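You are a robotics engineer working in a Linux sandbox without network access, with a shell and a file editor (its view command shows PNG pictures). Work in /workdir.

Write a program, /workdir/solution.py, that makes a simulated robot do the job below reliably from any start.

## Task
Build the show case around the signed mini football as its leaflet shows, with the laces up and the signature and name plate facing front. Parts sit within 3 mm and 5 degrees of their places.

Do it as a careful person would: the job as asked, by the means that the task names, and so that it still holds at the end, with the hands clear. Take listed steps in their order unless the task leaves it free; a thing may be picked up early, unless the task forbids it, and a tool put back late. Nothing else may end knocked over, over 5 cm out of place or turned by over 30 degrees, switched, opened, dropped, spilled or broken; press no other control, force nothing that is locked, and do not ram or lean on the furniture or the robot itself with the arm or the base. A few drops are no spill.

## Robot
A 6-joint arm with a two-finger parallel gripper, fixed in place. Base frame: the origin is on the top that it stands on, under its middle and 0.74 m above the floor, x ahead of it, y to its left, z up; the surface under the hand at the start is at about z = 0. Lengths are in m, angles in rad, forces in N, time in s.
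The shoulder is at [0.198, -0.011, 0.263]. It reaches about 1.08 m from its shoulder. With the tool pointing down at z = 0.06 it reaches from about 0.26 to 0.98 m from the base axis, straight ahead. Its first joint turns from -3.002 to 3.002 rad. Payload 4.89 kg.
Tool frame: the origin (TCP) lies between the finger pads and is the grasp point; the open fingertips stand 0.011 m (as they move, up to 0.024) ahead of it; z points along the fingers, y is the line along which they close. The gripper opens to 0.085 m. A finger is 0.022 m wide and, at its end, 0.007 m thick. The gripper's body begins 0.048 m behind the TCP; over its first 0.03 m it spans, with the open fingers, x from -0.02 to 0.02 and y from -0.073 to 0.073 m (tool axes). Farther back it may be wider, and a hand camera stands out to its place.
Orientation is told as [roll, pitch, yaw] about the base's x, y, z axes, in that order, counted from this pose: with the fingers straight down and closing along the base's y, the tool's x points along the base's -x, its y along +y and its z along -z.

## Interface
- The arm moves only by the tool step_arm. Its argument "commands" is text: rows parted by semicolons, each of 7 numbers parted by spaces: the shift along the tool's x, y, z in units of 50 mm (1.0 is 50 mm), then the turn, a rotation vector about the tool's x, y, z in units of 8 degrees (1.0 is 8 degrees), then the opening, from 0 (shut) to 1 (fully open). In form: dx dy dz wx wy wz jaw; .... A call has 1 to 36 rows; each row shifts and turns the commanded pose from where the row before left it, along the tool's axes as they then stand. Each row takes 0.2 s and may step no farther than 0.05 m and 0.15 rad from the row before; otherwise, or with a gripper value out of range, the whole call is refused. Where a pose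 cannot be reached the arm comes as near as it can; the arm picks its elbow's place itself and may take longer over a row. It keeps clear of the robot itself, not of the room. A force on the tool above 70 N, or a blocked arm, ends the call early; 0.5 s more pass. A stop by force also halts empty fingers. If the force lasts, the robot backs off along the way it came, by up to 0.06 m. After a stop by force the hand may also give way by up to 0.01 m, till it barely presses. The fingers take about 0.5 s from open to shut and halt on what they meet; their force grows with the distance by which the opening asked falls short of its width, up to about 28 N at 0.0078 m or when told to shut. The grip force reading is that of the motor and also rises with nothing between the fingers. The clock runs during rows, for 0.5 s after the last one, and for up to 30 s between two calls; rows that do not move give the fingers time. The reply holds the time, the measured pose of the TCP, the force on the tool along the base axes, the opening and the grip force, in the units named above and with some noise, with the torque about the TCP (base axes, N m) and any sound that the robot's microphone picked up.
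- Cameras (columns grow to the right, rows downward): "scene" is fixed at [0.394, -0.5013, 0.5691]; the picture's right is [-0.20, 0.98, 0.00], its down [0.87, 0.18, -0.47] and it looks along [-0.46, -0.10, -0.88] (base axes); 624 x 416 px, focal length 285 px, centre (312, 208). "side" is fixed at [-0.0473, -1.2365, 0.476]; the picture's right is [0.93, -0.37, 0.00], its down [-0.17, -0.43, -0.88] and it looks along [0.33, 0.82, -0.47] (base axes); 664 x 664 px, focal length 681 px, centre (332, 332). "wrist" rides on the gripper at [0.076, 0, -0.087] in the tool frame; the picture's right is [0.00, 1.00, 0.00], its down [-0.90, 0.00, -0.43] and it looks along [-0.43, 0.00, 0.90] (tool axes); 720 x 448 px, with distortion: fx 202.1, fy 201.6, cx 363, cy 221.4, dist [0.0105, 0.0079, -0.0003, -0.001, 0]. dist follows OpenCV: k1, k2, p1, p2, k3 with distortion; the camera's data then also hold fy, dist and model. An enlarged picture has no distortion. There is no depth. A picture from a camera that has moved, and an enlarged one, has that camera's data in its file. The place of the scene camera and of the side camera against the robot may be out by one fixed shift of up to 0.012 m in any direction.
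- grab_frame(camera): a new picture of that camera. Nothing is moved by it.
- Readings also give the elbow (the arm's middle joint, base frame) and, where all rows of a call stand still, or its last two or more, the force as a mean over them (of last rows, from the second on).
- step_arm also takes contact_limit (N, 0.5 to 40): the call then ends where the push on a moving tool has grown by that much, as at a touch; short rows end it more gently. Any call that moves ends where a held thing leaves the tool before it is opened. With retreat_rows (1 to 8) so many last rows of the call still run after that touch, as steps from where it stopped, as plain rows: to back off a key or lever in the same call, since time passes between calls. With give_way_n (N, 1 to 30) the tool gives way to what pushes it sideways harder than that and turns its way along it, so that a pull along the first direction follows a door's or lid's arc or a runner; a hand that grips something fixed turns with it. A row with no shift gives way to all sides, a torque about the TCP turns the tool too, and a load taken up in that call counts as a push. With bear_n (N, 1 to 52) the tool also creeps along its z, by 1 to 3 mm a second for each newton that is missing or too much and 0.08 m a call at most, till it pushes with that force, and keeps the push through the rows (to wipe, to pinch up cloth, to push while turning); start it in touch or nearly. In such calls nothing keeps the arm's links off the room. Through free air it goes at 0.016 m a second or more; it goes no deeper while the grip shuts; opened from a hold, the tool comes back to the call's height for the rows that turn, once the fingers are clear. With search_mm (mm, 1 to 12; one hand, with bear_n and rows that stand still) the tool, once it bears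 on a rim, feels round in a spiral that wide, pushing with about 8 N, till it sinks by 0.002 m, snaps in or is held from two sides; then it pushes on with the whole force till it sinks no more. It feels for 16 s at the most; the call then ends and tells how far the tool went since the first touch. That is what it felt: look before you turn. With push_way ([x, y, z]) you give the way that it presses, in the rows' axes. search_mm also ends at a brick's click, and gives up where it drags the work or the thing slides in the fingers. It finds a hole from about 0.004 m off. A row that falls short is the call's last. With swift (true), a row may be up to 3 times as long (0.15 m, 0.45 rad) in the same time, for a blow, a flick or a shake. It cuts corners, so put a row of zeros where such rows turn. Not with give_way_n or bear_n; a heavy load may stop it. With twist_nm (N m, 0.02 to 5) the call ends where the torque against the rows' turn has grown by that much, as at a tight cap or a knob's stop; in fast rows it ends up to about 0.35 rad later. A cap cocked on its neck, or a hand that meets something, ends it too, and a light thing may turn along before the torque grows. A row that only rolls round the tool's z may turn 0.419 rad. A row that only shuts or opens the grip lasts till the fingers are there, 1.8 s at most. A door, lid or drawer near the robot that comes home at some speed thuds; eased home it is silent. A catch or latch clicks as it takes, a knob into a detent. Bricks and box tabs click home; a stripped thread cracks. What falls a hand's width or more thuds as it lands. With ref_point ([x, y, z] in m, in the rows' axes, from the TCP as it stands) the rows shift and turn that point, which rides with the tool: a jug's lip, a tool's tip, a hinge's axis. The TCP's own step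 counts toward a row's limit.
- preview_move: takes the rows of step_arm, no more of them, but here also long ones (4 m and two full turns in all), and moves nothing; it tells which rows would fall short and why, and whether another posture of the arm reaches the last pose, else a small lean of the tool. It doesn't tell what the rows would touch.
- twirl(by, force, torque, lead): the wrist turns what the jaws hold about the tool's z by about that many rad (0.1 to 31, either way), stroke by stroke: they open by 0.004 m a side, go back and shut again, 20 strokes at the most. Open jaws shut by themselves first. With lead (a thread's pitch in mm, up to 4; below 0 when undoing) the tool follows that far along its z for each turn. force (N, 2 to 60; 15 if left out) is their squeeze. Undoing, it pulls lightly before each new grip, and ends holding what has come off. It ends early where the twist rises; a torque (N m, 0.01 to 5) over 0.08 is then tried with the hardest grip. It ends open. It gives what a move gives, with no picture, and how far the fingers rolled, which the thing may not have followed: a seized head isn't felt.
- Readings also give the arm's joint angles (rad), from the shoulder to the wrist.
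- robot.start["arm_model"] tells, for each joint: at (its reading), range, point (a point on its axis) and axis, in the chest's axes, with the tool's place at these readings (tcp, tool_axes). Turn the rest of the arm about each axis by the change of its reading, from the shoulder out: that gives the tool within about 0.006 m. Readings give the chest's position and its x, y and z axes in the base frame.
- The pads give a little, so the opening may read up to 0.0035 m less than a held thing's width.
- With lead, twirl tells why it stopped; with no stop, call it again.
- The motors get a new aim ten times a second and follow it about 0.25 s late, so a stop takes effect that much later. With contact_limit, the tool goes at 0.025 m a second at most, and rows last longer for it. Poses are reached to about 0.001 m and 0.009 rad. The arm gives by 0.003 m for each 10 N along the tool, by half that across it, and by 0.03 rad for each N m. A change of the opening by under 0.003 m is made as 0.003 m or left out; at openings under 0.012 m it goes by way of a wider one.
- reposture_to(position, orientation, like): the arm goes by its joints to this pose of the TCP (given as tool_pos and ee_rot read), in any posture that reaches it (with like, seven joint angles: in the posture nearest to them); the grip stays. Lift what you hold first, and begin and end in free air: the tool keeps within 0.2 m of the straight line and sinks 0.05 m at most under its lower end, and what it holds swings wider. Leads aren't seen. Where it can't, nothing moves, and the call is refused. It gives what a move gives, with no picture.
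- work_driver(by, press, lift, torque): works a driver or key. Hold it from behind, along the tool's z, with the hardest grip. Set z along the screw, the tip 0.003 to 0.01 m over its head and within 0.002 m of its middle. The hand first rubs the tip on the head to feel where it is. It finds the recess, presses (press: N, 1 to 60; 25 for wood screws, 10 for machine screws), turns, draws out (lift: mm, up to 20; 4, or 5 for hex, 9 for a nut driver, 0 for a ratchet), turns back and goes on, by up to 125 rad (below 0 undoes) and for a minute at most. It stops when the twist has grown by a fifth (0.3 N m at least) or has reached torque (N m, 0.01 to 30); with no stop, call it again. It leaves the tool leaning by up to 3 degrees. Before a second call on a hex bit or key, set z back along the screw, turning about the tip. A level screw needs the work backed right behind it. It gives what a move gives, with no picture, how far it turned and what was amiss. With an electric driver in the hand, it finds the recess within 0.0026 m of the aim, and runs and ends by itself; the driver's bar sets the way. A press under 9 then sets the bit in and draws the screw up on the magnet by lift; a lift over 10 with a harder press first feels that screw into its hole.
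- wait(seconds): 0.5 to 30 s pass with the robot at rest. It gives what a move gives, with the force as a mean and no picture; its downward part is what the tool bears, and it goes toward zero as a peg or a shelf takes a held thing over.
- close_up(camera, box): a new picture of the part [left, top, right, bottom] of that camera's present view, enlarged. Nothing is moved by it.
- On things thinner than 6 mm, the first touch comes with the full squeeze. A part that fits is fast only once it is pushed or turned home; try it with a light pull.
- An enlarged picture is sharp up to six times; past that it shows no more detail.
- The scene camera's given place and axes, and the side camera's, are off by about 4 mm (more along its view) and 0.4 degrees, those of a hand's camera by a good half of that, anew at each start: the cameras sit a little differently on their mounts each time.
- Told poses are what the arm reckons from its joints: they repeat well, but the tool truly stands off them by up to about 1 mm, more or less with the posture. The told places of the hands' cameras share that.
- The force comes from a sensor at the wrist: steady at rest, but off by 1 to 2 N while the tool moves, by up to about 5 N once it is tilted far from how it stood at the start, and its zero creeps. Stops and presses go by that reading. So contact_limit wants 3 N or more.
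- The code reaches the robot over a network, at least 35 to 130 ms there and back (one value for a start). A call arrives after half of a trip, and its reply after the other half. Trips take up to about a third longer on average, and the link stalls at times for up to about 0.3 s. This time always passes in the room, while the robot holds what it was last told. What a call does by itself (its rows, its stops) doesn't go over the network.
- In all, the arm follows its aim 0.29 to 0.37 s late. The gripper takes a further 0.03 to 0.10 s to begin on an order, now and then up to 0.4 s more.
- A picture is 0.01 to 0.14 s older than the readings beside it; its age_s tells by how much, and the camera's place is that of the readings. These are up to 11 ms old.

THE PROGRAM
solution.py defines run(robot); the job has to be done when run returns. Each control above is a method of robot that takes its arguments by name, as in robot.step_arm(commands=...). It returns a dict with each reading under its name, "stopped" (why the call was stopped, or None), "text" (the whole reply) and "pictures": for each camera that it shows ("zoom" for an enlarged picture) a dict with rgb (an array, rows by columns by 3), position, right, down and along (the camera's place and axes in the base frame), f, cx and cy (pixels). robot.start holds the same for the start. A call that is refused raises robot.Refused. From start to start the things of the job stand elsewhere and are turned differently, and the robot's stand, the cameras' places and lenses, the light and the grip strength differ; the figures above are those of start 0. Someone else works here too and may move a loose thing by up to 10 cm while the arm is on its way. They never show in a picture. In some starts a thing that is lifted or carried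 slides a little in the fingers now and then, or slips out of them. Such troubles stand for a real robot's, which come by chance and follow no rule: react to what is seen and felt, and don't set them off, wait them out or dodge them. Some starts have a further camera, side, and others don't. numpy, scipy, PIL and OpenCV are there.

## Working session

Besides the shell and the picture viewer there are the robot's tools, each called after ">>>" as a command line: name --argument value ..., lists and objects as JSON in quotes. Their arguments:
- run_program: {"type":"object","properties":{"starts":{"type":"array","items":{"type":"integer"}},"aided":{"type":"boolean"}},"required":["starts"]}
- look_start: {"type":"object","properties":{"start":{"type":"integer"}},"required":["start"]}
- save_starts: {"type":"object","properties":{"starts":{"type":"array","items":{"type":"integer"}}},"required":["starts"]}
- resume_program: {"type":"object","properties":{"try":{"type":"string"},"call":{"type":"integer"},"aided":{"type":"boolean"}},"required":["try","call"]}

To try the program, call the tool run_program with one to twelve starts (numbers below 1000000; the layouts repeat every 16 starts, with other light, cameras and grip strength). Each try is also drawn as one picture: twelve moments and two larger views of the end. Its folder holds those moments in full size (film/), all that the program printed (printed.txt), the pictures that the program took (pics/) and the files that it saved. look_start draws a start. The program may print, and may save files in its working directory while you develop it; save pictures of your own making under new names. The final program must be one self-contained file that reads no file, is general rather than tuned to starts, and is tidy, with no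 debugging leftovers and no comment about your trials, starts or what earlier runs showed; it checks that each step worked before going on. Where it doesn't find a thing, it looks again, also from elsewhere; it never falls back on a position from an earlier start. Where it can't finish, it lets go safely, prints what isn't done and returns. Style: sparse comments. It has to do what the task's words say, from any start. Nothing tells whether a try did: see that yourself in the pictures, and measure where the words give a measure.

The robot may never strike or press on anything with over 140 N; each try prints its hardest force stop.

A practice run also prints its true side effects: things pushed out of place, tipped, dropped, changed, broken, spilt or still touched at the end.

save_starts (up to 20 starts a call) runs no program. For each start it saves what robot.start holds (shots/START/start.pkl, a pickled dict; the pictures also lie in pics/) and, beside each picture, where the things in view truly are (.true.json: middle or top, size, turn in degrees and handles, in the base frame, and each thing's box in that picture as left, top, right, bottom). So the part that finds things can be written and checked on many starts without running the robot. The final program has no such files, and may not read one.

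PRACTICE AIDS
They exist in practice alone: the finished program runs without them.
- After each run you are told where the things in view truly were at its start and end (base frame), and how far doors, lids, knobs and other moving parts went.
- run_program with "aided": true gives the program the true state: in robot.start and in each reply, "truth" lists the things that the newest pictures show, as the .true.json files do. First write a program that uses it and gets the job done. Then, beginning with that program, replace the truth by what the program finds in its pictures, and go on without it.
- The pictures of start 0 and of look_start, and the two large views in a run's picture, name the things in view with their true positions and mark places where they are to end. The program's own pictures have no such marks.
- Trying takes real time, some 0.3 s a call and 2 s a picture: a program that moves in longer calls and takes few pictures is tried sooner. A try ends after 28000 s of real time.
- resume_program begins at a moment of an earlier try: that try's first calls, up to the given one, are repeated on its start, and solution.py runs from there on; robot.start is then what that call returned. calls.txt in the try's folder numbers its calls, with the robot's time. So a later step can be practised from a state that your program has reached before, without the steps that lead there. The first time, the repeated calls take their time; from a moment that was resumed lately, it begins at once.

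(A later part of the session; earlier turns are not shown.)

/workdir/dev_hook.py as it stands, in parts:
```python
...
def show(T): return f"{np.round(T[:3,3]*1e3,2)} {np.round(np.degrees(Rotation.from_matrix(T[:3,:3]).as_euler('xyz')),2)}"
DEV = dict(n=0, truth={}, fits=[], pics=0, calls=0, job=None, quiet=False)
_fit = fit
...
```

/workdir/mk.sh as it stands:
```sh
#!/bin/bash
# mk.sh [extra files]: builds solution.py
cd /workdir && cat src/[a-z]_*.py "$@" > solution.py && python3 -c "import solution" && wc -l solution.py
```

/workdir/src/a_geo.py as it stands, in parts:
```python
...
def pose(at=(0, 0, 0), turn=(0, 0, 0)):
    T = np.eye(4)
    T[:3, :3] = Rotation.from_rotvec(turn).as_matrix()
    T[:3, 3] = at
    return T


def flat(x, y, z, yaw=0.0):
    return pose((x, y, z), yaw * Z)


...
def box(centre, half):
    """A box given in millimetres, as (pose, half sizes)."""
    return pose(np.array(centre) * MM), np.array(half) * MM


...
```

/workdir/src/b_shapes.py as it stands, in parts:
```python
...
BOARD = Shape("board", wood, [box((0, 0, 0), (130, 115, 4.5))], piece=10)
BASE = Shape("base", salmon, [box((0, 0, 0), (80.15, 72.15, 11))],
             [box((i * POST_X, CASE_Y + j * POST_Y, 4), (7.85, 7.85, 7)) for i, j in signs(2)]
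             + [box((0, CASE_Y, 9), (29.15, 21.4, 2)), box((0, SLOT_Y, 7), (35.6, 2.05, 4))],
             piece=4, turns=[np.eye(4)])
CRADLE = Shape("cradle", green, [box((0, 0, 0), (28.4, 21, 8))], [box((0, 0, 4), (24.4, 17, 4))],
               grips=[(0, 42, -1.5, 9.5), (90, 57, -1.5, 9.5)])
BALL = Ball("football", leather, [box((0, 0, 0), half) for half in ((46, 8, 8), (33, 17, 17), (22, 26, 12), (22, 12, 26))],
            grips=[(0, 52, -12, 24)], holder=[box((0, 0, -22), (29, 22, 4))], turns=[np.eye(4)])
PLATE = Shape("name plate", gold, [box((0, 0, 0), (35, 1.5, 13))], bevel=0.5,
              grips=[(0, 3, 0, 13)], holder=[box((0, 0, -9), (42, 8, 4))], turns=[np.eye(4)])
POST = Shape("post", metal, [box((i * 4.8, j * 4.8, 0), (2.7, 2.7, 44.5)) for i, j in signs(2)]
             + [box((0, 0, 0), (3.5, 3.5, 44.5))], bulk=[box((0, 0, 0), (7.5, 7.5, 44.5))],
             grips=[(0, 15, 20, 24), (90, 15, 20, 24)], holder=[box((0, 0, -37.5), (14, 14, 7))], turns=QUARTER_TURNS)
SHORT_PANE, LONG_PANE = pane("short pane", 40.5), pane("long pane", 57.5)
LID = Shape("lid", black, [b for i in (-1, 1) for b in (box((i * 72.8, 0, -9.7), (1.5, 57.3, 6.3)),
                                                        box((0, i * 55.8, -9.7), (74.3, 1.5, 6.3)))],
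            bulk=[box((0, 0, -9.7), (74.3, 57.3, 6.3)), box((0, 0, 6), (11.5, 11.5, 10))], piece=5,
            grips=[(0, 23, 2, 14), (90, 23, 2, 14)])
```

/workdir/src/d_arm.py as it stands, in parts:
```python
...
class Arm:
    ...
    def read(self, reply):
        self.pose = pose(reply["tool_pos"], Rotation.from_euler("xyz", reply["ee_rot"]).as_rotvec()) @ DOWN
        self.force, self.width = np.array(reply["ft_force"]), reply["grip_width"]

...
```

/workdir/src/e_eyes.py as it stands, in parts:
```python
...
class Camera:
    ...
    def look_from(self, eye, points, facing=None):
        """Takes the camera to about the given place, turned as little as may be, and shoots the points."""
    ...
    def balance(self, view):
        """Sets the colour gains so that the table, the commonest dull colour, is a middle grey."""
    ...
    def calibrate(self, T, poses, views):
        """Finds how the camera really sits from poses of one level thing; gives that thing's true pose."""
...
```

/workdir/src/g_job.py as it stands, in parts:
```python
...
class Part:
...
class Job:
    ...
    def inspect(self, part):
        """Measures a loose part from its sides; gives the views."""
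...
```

View /workdir/pics/m.png

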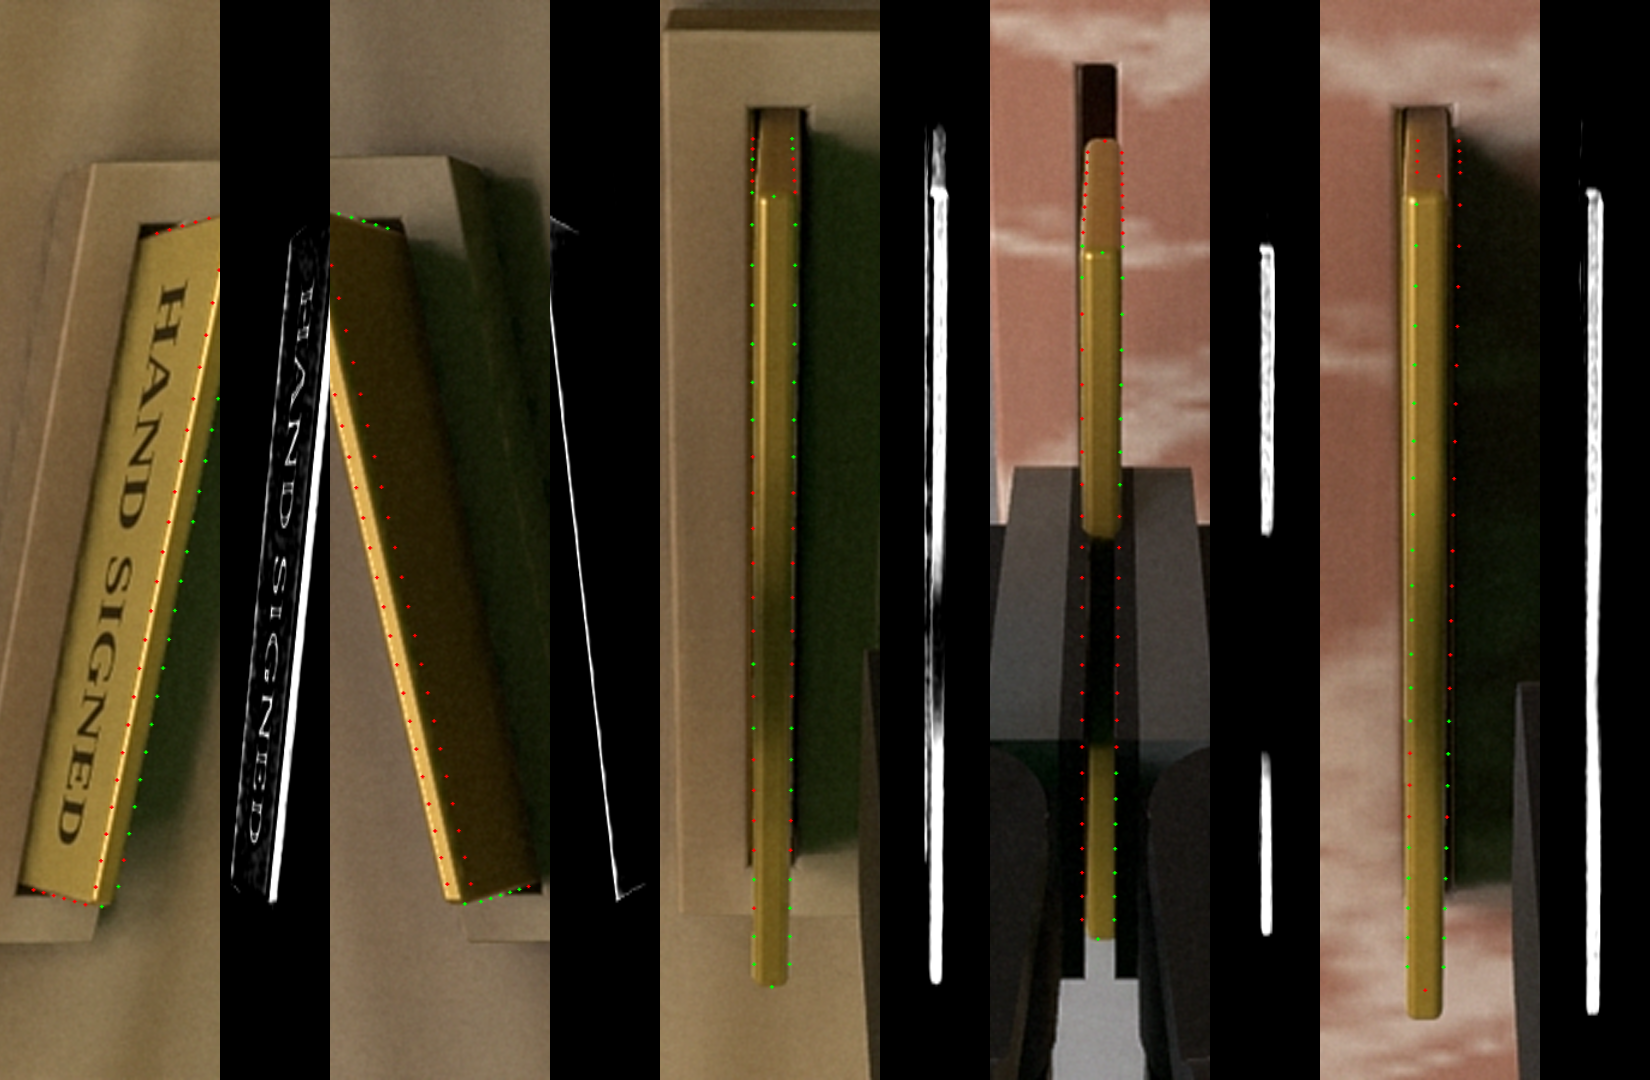

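```bash
cd /workdir && python3 - <<'EOF'
p='src/b_shapes.py'; s=open(p).read()
s=s.replace('[box((0, 0, 0), (35, 1.5, 13))], bevel=0.5','[box((0, 0, 0), (35, 1.4, 13))], bevel=0.4')
open(p,'w').write(s)
EOF
cat > dev_collect.py <<'EOF'


NAMES = {"show case base": BASE, "ball cradle": CRADLE, "signed mini football": BALL, "grooved post": POST, "long clear pane": LONG_PANE,
         "short clear pane": SHORT_PANE, "show case lid": LID, "name plate": PLATE, "pane board": BOARD, "football board": BOARD}
def build(self):
    DEV['scan'] = []; things = []
    ys = sorted((-0.75, -0.45, -0.15), reverse=bool(self.arm.pose[1, 3] > -0.45))
    for y in ys:
        pts = np.array([(x, y + d, 0) for x in (0.0, 0.24, 0.48) for d in (-0.27, 0, 0.27)])
        v = self.camera.look_from(np.array([0.2, y, 0.47]), pts)
        DEV['scan'].append(dict(id=v.id, frame=v.frame, cover=v.cover, gains=np.ones(3)))
        if y == -0.45: mid = v
        for t in DEV['truth'].get(v.id, []):
            if t['name'] in NAMES and not any(u['name'] == t['name'] and math.dist(u['centre'], t['centre']) < .01 for u in things): things.append(t)
    DEV['things'] = things
    self.camera.balance(mid)
    for t in things:
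        sh = NAMES[t['name']]; c = list(t['centre'])
        if sh is BOARD: c[2] = .0045
        if sh is POST: c[2] = .0535
        self.parts.append(Part(sh, flat(*c, math.radians(t['yaw']))))
    print([p.shape.name for p in self.parts])
    self.base = next(p for p in self.parts if p.shape is BASE)
    self.calibrate()
    DEV['mount'] = self.camera.mount
    for sh in (CRADLE, BALL, PLATE, LID, POST, SHORT_PANE, LONG_PANE):
        c = [p for p in self.parts if p.shape is sh]
        try: self.inspect(c[DEV['calls'] % len(c)])
        except Trouble as e: print('TROUBLE', e)
Job.build = build
EOF
./mk.sh dev_hook.py dev_collect.py
```

```text
944 solution.py
```

>>> run_program --starts '[17,20,22,25]' --aided true

```text
start 17: the program ran to its end; ended at 90 s after 74 calls; force stops 0; side effects: none; picture: runs/013_start17/film.png
truly, at the start (base frame, m): show case base middle [0.206, -0.451, 0.011], turned 101.0 degrees; ball cradle middle [0.19, -0.304, 0.017], turned -127.0 degrees; signed mini football middle [0.365, -0.262, 0.035], turned -83.0 degrees; grooved post middle [0.225, -0.735, 0.054], turned -90.0 degrees; grooved post middle [0.225, -0.797, 0.054], turned -90.0 degrees; grooved post middle [0.325, -0.735, 0.054], turned -90.0 degrees; grooved post middle [0.325, -0.797, 0.054], turned -90.0 degrees; long clear pane middle [0.364, -0.633, 0.046], turned -90.0 degrees; short clear pane middle [0.19, -0.633, 0.046], turned -90.0 degrees; short clear pane middle [0.306, -0.633, 0.046], turned -90.0 degrees; long clear pane middle [0.248, -0.633, 0.046], turned -90.0 degrees; show case lid middle [0.226, -0.151, 0.025], turned -83.0 degrees; name plate middle [0.346, -0.128, 0.022], turned -83.0 degrees; leaflet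 middle [0.574, -0.451, 0.133], turned -90.0 degrees; pane board middle [0.275, -0.695, 0.012], turned -90.0 degrees; football board middle [0.284, -0.196, 0.009], turned -83.0 degrees
truly, at the end (base frame, m): show case base middle [0.206, -0.451, 0.011], turned 101.0 degrees; ball cradle middle [0.19, -0.304, 0.017], turned -127.0 degrees; signed mini football middle [0.365, -0.262, 0.035], turned -83.0 degrees; grooved post middle [0.225, -0.735, 0.054], turned -90.0 degrees; grooved post middle [0.225, -0.797, 0.054], turned -90.0 degrees; grooved post middle [0.325, -0.735, 0.054], turned -90.0 degrees; grooved post middle [0.325, -0.797, 0.054], turned -90.0 degrees; long clear pane middle [0.364, -0.633, 0.046], turned -90.0 degrees; short clear pane middle [0.19, -0.633, 0.046], turned -90.0 degrees; short clear pane middle [0.306, -0.633, 0.046], turned -90.0 degrees; long clear pane middle [0.248, -0.633, 0.046], turned -90.0 degrees; show case lid middle [0.226, -0.151, 0.025], turned -83.0 degrees; name plate middle [0.346, -0.128, 0.022], turned -83.0 degrees; leaflet middle [0.574, -0.451, 0.133], turned -90.0 degrees; pane board middle [0.275, -0.695, 0.012], turned -90.0 degrees
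['base', 'cradle', 'football', 'post', 'post', 'post', 'post', 'long pane', 'short pane', 'short pane', 'long pane', 'lid', 'name plate', 'board', 'board']
  fit0 c12 calibrate base 0.99 by [-0.18 -1.11 -0.46] [-0.23  0.08  0.18] -> [ 207.13 -450.96   10.54] [ -0.23   0.08 101.18]
  fit1 c15 calibrate base 0.98 by [ 1.26  1.27 -0.54] [-0.43  0.09 -0.05] -> [ 205.63 -449.97   10.46] [ -0.43   0.09 101.14]
  fit2 c19 calibrate base 0.93 by [-0.01 -0.2  -0.77] [-0.32  0.19 -0.05] -> [ 205.83 -449.94   10.23] [ -0.32   0.19 101.09]
  fit3 c22 calibrate base 0.89 by [-2.37  0.75 -0.07] [-0.35  0.31  0.1 ] -> [ 205.55 -452.41   10.93] [ -0.35   0.31 101.19]
  fit4 c25 calibrate base 0.89 by [ 0.21 -0.55 -0.36] [-0.19  0.3   0.04] -> [ 206.05 -452.1    10.64] [ -0.19   0.3  101.23]
  fit5 c28 calibrate base 0.99 by [ 0.7  -1.93 -0.08] [-0.17 -0.27 -0.07] -> [ 207.81 -451.04   10.92] [ -0.17  -0.27 101.16]
  fit6 c34 inspect cradle 0.89 by [-0.11  0.74  0.78] [ 0.85  0.   -0.29] -> [ 190.66 -304.36   17.78] [   0.85    0.   -127.29]
       truth [ 190. -304.   17.] -127.0 tilt 0
  fit7 c40 inspect football 0.90 by [-0.04 -0.48  0.81] [-0.24 -0.08 -0.26] -> [ 364.52 -262.01   35.81] [ -0.24  -0.08 -83.26]
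       truth [ 365. -262.   35.] -83.0 tilt 0
  fit8 c46 inspect name plate 0.83 by [ 0.53  0.78 -0.6 ] [-1.88 -0.01 -0.19] -> [ 346.84 -128.43   21.4 ] [ -1.88  -0.01 -83.19]
       truth [ 346. -128.   22.] -83.0 tilt 0
  fit9 c53 inspect lid 0.78 by [0.02 0.12 0.46] [ 1.    0.04 -0.14] -> [ 226.12 -151.01   25.46] [  1.     0.04 -83.14]
       truth [ 226. -151.   25.] -83.0 tilt 0
  fit10 c62 inspect post 0.94 by [0.02 1.54 0.78] [ 0.97 -0.07  0.8 ] -> [ 226.54 -797.02   54.28] [  0.97  -0.07 -89.2 ]
       truth [ 225. -797.   54.] -90.0 tilt 0
  fit11 c68 inspect short pane 0.83 by [ 0.39 -0.54  0.82] [-2.31 -0.14 -0.19] -> [ 189.46 -633.39   46.82] [ -2.31  -0.14 -90.19]
       truth [ 190. -633.   46.] -90.0 tilt 2
  fit12 c74 inspect long pane 0.86 by [ 0.34 -0.81  0.69] [-2.4  -0.08 -0.07] -> [ 363.19 -633.34   46.69] [ -2.4   -0.08 -90.07]
       truth [ 364. -633.   46.] -90.0 tilt 2
mount [ 0.05 -0.95 -0.85] [-0.02 -0.01 -0.11] gains [0.79 0.81 0.9 ] calls 74

start 20: the program ran to its end; ended at 72 s after 72 calls; force stops 0; side effects: none; picture: runs/013_start20/film.png
truly, at the start (base frame, m): show case base middle [0.233, -0.518, 0.011], turned -90.0 degrees; ball cradle middle [0.088, -0.641, 0.008], turned 32.0 degrees; signed mini football middle [0.378, -0.329, 0.035], turned -79.0 degrees; grooved post middle [0.225, -0.785, 0.054], turned -90.0 degrees; grooved post middle [0.225, -0.847, 0.054], turned -90.0 degrees; grooved post middle [0.325, -0.785, 0.054], turned -90.0 degrees; grooved post middle [0.325, -0.847, 0.054], turned -90.0 degrees; long clear pane middle [0.364, -0.683, 0.046], turned -90.0 degrees; short clear pane middle [0.19, -0.683, 0.046], turned -90.0 degrees; short clear pane middle [0.306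, -0.683, 0.046], turned -90.0 degrees; long clear pane middle [0.248, -0.683, 0.046], turned -90.0 degrees; show case lid middle [0.233, -0.227, 0.025], turned -79.0 degrees; name plate middle [0.351, -0.197, 0.022], turned -79.0 degrees; leaflet middle [0.571, -0.513, 0.133], turned -90.0 degrees; football board middle [0.293, -0.269, 0.009], turned -79.0 degrees; pane board middle [0.275, -0.745, 0.012], turned -90.0 degrees
truly, at the end (base frame, m): show case base middle [0.233, -0.518, 0.011], turned -90.0 degrees; ball cradle middle [0.088, -0.641, 0.008], turned 32.0 degrees; signed mini football middle [0.378, -0.329, 0.035], turned -79.0 degrees; grooved post middle [0.225, -0.785, 0.054], turned -90.0 degrees; grooved post middle [0.225, -0.847, 0.054], turned -90.0 degrees; grooved post middle [0.325, -0.785, 0.054], turned -90.0 degrees; grooved post middle [0.325, -0.847, 0.054], turned -90.0 degrees; long clear pane middle [0.364, -0.683, 0.046], turned -90.0 degrees; short clear pane middle [0.19, -0.683, 0.046], turned -90.0 degrees; short clear pane middle [0.306, -0.683, 0.046], turned -90.0 degrees; long clear pane middle [0.248, -0.683, 0.046], turned -90.0 degrees; show case lid middle [0.233, -0.227, 0.025], turned -79.0 degrees; name plate middle [0.351, -0.197, 0.022], turned -79.0 degrees; leaflet middle [0.571, -0.513, 0.133], turned -90.0 degrees; pane board middle [0.275, -0.745, 0.012], turned -90.0 degrees; red t-shirt middle [0.403, -1.041, 0.032], its own corners (two of the hem, then the upper outer ends) [[0.324, -1.045, 0.001], [0.397, -1.037, 0.001], [0.453, -1.139, 0.001], [0.349, -0.964, 0.001]], the middle of its top edge [0.487, -1.063, 0.005], 20% lying open
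['base', 'cradle', 'football', 'post', 'post', 'post', 'post', 'long pane', 'short pane', 'short pane', 'long pane', 'lid', 'name plate', 'board', 'board']
  fit0 c12 calibrate base 0.95 by [-0.5   0.67 -0.96] [-0.04 -0.1   0.12] -> [ 233.67 -517.5    10.04] [ -0.04  -0.1  -89.88]
  fit1 c15 calibrate base 0.90 by [-1.05 -1.68 -0.36] [-0.32  0.43  0.13] -> [ 231.99 -516.45   10.64] [ -0.32   0.43 -89.76]
  fit2 c18 calibrate base 0.99 by [ 1.69 -0.04 -0.31] [-0.24  0.29 -0.1 ] -> [ 231.95 -518.14   10.69] [ -0.24   0.29 -89.85]
  fit3 c22 calibrate base 0.98 by [ 2.04 -0.18 -0.39] [-0.35 -0.56  0.05] -> [ 231.78 -520.18   10.61] [ -0.35  -0.56 -89.8 ]
  fit4 c25 calibrate base 0.94 by [-0.78  1.88 -0.81] [-0.06  0.03 -0.07] -> [ 233.65 -519.4    10.19] [ -0.06   0.03 -89.88]
  fit5 c28 calibrate base 1.00 by [-0.74  1.1   0.25] [ 0.18 -0.18  0.02] -> [ 234.75 -518.65   11.25] [  0.18  -0.18 -89.86]
  fit6 c34 inspect cradle 0.93 by [-0.26 -0.33  0.78] [-0.54  0.01 -0.42] -> [  87.95 -641.42    8.78] [-0.54  0.01 31.58]
       truth [  88. -641.    8.] 32.0 tilt 0
  fit7 c40 inspect football 0.88 by [-0.24 -0.54  0.54] [-0.17 -0.02 -0.27] -> [ 377.43 -328.86   35.54] [ -0.17  -0.02 -79.27]
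       truth [ 378. -329.   35.] -79.0 tilt 0
  fit8 c46 inspect name plate 0.90 by [-0.03 -0.11 -1.14] [-1.98 -0.06 -0.21] -> [ 350.88 -196.99   20.86] [ -1.98  -0.06 -79.21]
       truth [ 351. -197.   22.] -79.0 tilt 0
  fit9 c52 inspect lid 0.77 by [-0.14 -1.23  0.15] [-0.31 -0.11 -0.35] -> [ 231.77 -227.1    25.15] [ -0.31  -0.11 -79.35]
       truth [ 233. -227.   25.] -79.0 tilt 0
  fit10 c60 inspect post 0.89 by [-0.43  0.8   0.92] [ 0.42  0.   -0.53] -> [ 225.8  -784.57   54.42] [  0.42   0.   -90.53]
       truth [ 225. -785.   54.] -90.0 tilt 0
  fit11 c66 inspect short pane 0.83 by [-0.33 -0.68  0.88] [-1.78  0.15  0.25] -> [ 189.32 -682.67   46.88] [ -1.78   0.15 -89.75]
       truth [ 190. -683.   46.] -90.0 tilt 2
  fit12 c72 inspect long pane 0.88 by [-0.9  -0.33  1.25] [-1.18 -0.02  0.11] -> [ 363.67 -682.1    47.25] [ -1.18  -0.02 -89.89]
       truth [ 364. -683.   46.] -90.0 tilt 2
mount [-0.56  0.56 -0.33] [ 0.08 -0.18 -0.22] gains [0.83 0.83 0.89] calls 72

start 22: the program ran to its end; ended at 82 s after 75 calls; force stops 0; side effects: none; picture: runs/013_start22/film.png
truly, at the start (base frame, m): show case base middle [0.233, -0.403, 0.011], turned -97.0 degrees; ball cradle middle [0.081, -0.232, 0.008], turned 20.0 degrees; signed mini football middle [0.347, -0.23, 0.035], turned -90.0 degrees; grooved post middle [0.225, -0.685, 0.054], turned -90.0 degrees; grooved post middle [0.225, -0.747, 0.054], turned -90.0 degrees; grooved post middle [0.325, -0.685, 0.054], turned -90.0 degrees; grooved post middle [0.325, -0.747, 0.054], turned -90.0 degrees; long clear pane middle [0.364, -0.583, 0.046], turned -90.0 degrees; short clear pane middle [0.19, -0.583, 0.046], turned -90.0 degrees; short clear pane middle [0.306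, -0.583, 0.046], turned -90.0 degrees; long clear pane middle [0.248, -0.583, 0.046], turned -90.0 degrees; show case lid middle [0.223, -0.103, 0.025], turned -90.0 degrees; name plate middle [0.345, -0.095, 0.022], turned -90.0 degrees; leaflet middle [0.545, -0.333, 0.133], turned -80.0 degrees; football board middle [0.275, -0.155, 0.009], turned -90.0 degrees; yellow towel middle [0.404, 0.125, 0.023], its own corners [[0.306, 0.078, 0.003], [0.431, 0.107, 0.003], [0.474, 0.211, 0.003], [0.266, 0.135, 0.003]], 26% lying open
truly, at the end (base frame, m): show case base middle [0.233, -0.403, 0.011], turned -97.0 degrees; ball cradle middle [0.081, -0.232, 0.008], turned 20.0 degrees; signed mini football middle [0.347, -0.23, 0.035], turned -90.0 degrees; grooved post middle [0.225, -0.685, 0.054], turned -90.0 degrees; grooved post middle [0.225, -0.747, 0.054], turned -90.0 degrees; grooved post middle [0.325, -0.685, 0.054], turned -90.0 degrees; grooved post middle [0.325, -0.747, 0.054], turned -90.0 degrees; long clear pane middle [0.364, -0.583, 0.046], turned -90.0 degrees; short clear pane middle [0.19, -0.583, 0.046], turned -90.0 degrees; short clear pane middle [0.306, -0.583, 0.046], turned -90.0 degrees; long clear pane middle [0.248, -0.583, 0.046], turned -90.0 degrees; show case lid middle [0.223, -0.103, 0.025], turned -90.0 degrees; name plate middle [0.345, -0.095, 0.022], turned -90.0 degrees; pane board middle [0.275, -0.645, 0.012], turned -90.0 degrees; red t-shirt middle [0.403, -0.941, 0.032], its own corners (two of the hem, then the upper outer ends) [[0.324, -0.945, 0.001], [0.397, -0.937, 0.001], [0.453, -1.039, 0.001], [0.349, -0.864, 0.001]], the middle of its top edge [0.487, -0.963, 0.005], 20% lying open
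['base', 'cradle', 'football', 'post', 'post', 'post', 'post', 'long pane', 'short pane', 'short pane', 'long pane', 'lid', 'name plate', 'board', 'board']
  fit0 c12 calibrate base 1.00 by [-0.69  0.46 -2.4 ] [-0.15  0.12 -0.01] -> [ 233.54 -402.37    8.6 ] [ -0.15   0.12 -97.01]
  fit1 c15 calibrate base 0.90 by [-0.06 -1.03 -2.79] [ 0.01  0.37 -0.04] -> [ 232.52 -402.18    8.21] [  0.01   0.37 -97.05]
  fit2 c19 calibrate base 0.76 by [-0.53 -0.02 -2.44] [-0.18  0.2   0.1 ] -> [ 232.56 -401.65    8.56] [ -0.18   0.2  -96.95]
  fit3 c22 calibrate base 0.84 by [ 0.76  0.03 -2.54] [ 0.09  0.22 -0.03] -> [ 232.5  -402.41    8.46] [  0.09   0.22 -96.98]
  fit4 c25 calibrate base 0.91 by [ 0.66 -0.53 -2.88] [-0.08 -0.17  0.06] -> [ 231.89 -403.      8.12] [ -0.08  -0.17 -96.92]
  fit5 c28 calibrate base 0.99 by [-0.72  0.99 -2.56] [-0.15  0.3  -0.06] -> [ 232.96 -402.41    8.44] [ -0.15   0.3  -96.97]
  fit6 c37 inspect cradle 0.71 by [0.22 1.26 0.94] [ 0.25 -0.52  0.53] -> [  80.77 -230.74    8.94] [ 0.25 -0.52 20.53]
       truth [  81. -232.    8.] 20.0 tilt 0
  fit7 c43 inspect football 0.90 by [-1.39 -0.13  0.59] [-0.05  0.09  0.07] -> [ 346.87 -228.61   35.59] [ -0.05   0.09 -89.93]
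       truth [ 347. -230.   35.] -90.0 tilt 0
  fit8 c49 inspect name plate 0.88 by [-1.35  0.55 -0.16] [-1.57  0.06  0.07] -> [345.55 -93.65  21.84] [ -1.57   0.06 -89.93]
       truth [345. -95.  22.] -90.0 tilt 0
  fit9 c55 inspect lid 0.64 by [-1.15 -0.45  1.06] [0.55 0.19 0.05] -> [ 222.55 -101.85   26.06] [  0.55   0.19 -89.95]
       truth [ 223. -103.   25.] -90.0 tilt 0
  fit10 c63 inspect post 0.92 by [-1.34  0.59  0.2 ] [-0.08  0.26  0.23] -> [ 325.59 -745.66   53.7 ] [ -0.08   0.26 -89.77]
       truth [ 325. -747.   54.] -90.0 tilt 0
  fit11 c69 inspect short pane 0.81 by [-1.3  -0.6   0.56] [-1.95  0.18  0.06] -> [ 305.4  -581.7    46.56] [ -1.95   0.18 -89.94]
       truth [ 306. -583.   46.] -90.0 tilt 2
  fit12 c75 inspect long pane 0.84 by [-1.09 -0.83  0.39] [-2.6   0.24  0.03] -> [ 247.17 -581.91   46.39] [ -2.6    0.24 -89.97]
       truth [ 248. -583.   46.] -90.0 tilt 2
mount [ 0.41  0.8  -2.51] [ 0.02 -0.07  0.11] gains [0.88 0.88 0.93] calls 75

start 25: the program ran to its end; ended at 80 s after 70 calls; force stops 0; side effects: none; picture: runs/013_start25/film.png
truly, at the start (base frame, m): show case base middle [0.324, -0.506, 0.011], turned 84.0 degrees; ball cradle middle [0.149, -0.35, 0.013], turned 173.0 degrees; signed mini football middle [0.355, -0.337, 0.035], turned -87.0 degrees; grooved post middle [0.227, -0.79, 0.054], turned -87.0 degrees; grooved post middle [0.23, -0.852, 0.054], turned -87.0 degrees; grooved post middle [0.327, -0.785, 0.054], turned -87.0 degrees; grooved post middle [0.33, -0.847, 0.054], turned -87.0 degrees; long clear pane middle [0.36, -0.682, 0.046], turned -87.0 degrees; short clear pane middle [0.186, -0.69, 0.046], turned -87.0 degrees; short clear pane middle [0.302, -0.684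, 0.046], turned -87.0 degrees; long clear pane middle [0.244, -0.687, 0.046], turned -87.0 degrees; show case lid middle [0.224, -0.216, 0.025], turned -87.0 degrees; name plate middle [0.346, -0.202, 0.022], turned -87.0 degrees; leaflet middle [0.573, -0.447, 0.133], turned -90.0 degrees; football board middle [0.279, -0.266, 0.009], turned -87.0 degrees; pane board middle [0.275, -0.748, 0.012], turned -87.0 degrees
truly, at the end (base frame, m): show case base middle [0.324, -0.506, 0.011], turned 84.0 degrees; ball cradle middle [0.149, -0.35, 0.013], turned 173.0 degrees; signed mini football middle [0.355, -0.337, 0.035], turned -87.0 degrees; grooved post middle [0.227, -0.79, 0.054], turned -87.0 degrees; grooved post middle [0.23, -0.852, 0.054], turned -87.0 degrees; grooved post middle [0.327, -0.785, 0.054], turned -87.0 degrees; grooved post middle [0.33, -0.847, 0.054], turned -87.0 degrees; long clear pane middle [0.36, -0.682, 0.046], turned -87.0 degrees; short clear pane middle [0.186, -0.69, 0.046], turned -87.0 degrees; short clear pane middle [0.302, -0.684, 0.046], turned -87.0 degrees; long clear pane middle [0.244, -0.687, 0.046], turned -87.0 degrees; show case lid middle [0.224, -0.216, 0.025], turned -87.0 degrees; name plate middle [0.346, -0.202, 0.022], turned -87.0 degrees; pane board middle [0.275, -0.748, 0.012], turned -87.0 degrees; leaflet middle [0.573, -0.447, 0.133], turned -90.0 degrees; red t-shirt middle [0.403, -1.041, 0.032], its own corners (two of the hem, then the upper outer ends) [[0.324, -1.045, 0.001], [0.397, -1.037, 0.001], [0.453, -1.139, 0.001], [0.349, -0.964, 0.001]], the middle of its top edge [0.487, -1.063, 0.005], 20% lying open
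['base', 'cradle', 'football', 'post', 'post', 'post', 'post', 'long pane', 'short pane', 'short pane', 'long pane', 'lid', 'name plate', 'board', 'board']
  fit0 c12 calibrate base 0.99 by [-0.23 -1.92  0.23] [-0.46  0.1   0.48] -> [ 325.88 -506.43   11.23] [-0.46  0.1  84.48]
  fit1 c15 calibrate base 0.99 by [1.22 0.24 0.6 ] [-0.38 -0.08 -0.03] -> [ 325.76 -505.19   11.6 ] [-0.38 -0.08 84.46]
  fit2 c19 calibrate base 0.92 by [1.05 0.47 0.87] [-0.28 -0.06  0.01] -> [ 325.39 -504.1    11.87] [-0.28 -0.06 84.47]
  fit3 c22 calibrate base 0.88 by [-0.67  1.27  0.48] [-0.13  0.16  0.04] -> [ 324.06 -504.64   11.48] [-0.13  0.16 84.5 ]
  fit4 c25 calibrate base 0.93 by [-1.11  0.54  0.86] [-0.19  0.08 -0.02] -> [ 323.41 -505.69   11.86] [-0.19  0.08 84.49]
  fit5 c28 calibrate base 1.00 by [-0.58 -1.2   0.78] [-0.09 -0.21  0.05] -> [ 324.55 -506.38   11.78] [-0.09 -0.21 84.54]
  fit6 c34 inspect cradle 0.94 by [-0.38 -0.46  0.64] [-1.95 10.24 -0.05] -> [ 149.44 -349.59   13.64] [ -1.95  10.24 172.95]
       truth [ 149. -350.   13.] 173.0 tilt 11
  fit7 c40 inspect football 0.89 by [-0.78  0.77  0.54] [ 0.24  0.12 -0.03] -> [ 355.73 -336.18   35.54] [  0.24   0.12 -87.03]
       truth [ 355. -337.   35.] -87.0 tilt 0
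  fit8 c46 inspect name plate 0.91 by [-0.28  1.04 -0.98] [-2.77 -0.05  0.09] -> [ 347.03 -201.66   21.02] [ -2.77  -0.05 -86.91]
       truth [ 346. -202.   22.] -87.0 tilt 0
  fit9 c52 inspect lid 0.82 by [-0.01  0.98 -0.13] [0.24 0.05 0.01] -> [ 224.97 -215.94   24.87] [  0.24   0.05 -86.99]
       truth [ 224. -216.   25.] -87.0 tilt 0
  fit10 c58 inspect post 0.91 by [-0.18  1.06  0.65] [ 0.69  0.09 -0.37] -> [ 228.05 -789.76   54.15] [  0.69   0.09 -87.37]
       truth [ 227. -790.   54.] -87.0 tilt 0
  fit11 c64 inspect short pane 0.83 by [-0.62  0.93  0.35] [-2.09 -0.09 -0.42] -> [ 186.89 -689.34   46.35] [ -2.09  -0.09 -87.42]
       truth [ 186. -690.   46.] -87.0 tilt 2
  fit12 c70 inspect long pane 0.86 by [-0.83  0.94  0.8 ] [-1.48  0.03 -0.31] -> [ 360.89 -681.12   46.8 ] [ -1.48   0.03 -87.31]
       truth [ 360. -682.   46.] -87.0 tilt 2
mount [ 1.04 -0.31  0.52] [0.05 0.01 0.09] gains [0.79 0.77 0.8 ] calls 70
```

```bash
cd /workdir && python3 - <<'EOF'
p='dev_hook.py'; s=open(p).read()
s=s.replace("DEV = dict(","_print = print\n_logf = []\ndef print(*a, **k):\n    if not _logf: _logf.append(open('log.txt', 'w'))\n    _print(*a, file=_logf[0], flush=True)\n    if not str(a[0]).startswith((' ', '[', 'mount')): _print(*a)\nDEV = dict(",1)
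open(p,'w').write(s)
EOF
./mk.sh dev_hook.py dev_collect.py
```

```text
950 solution.py
```

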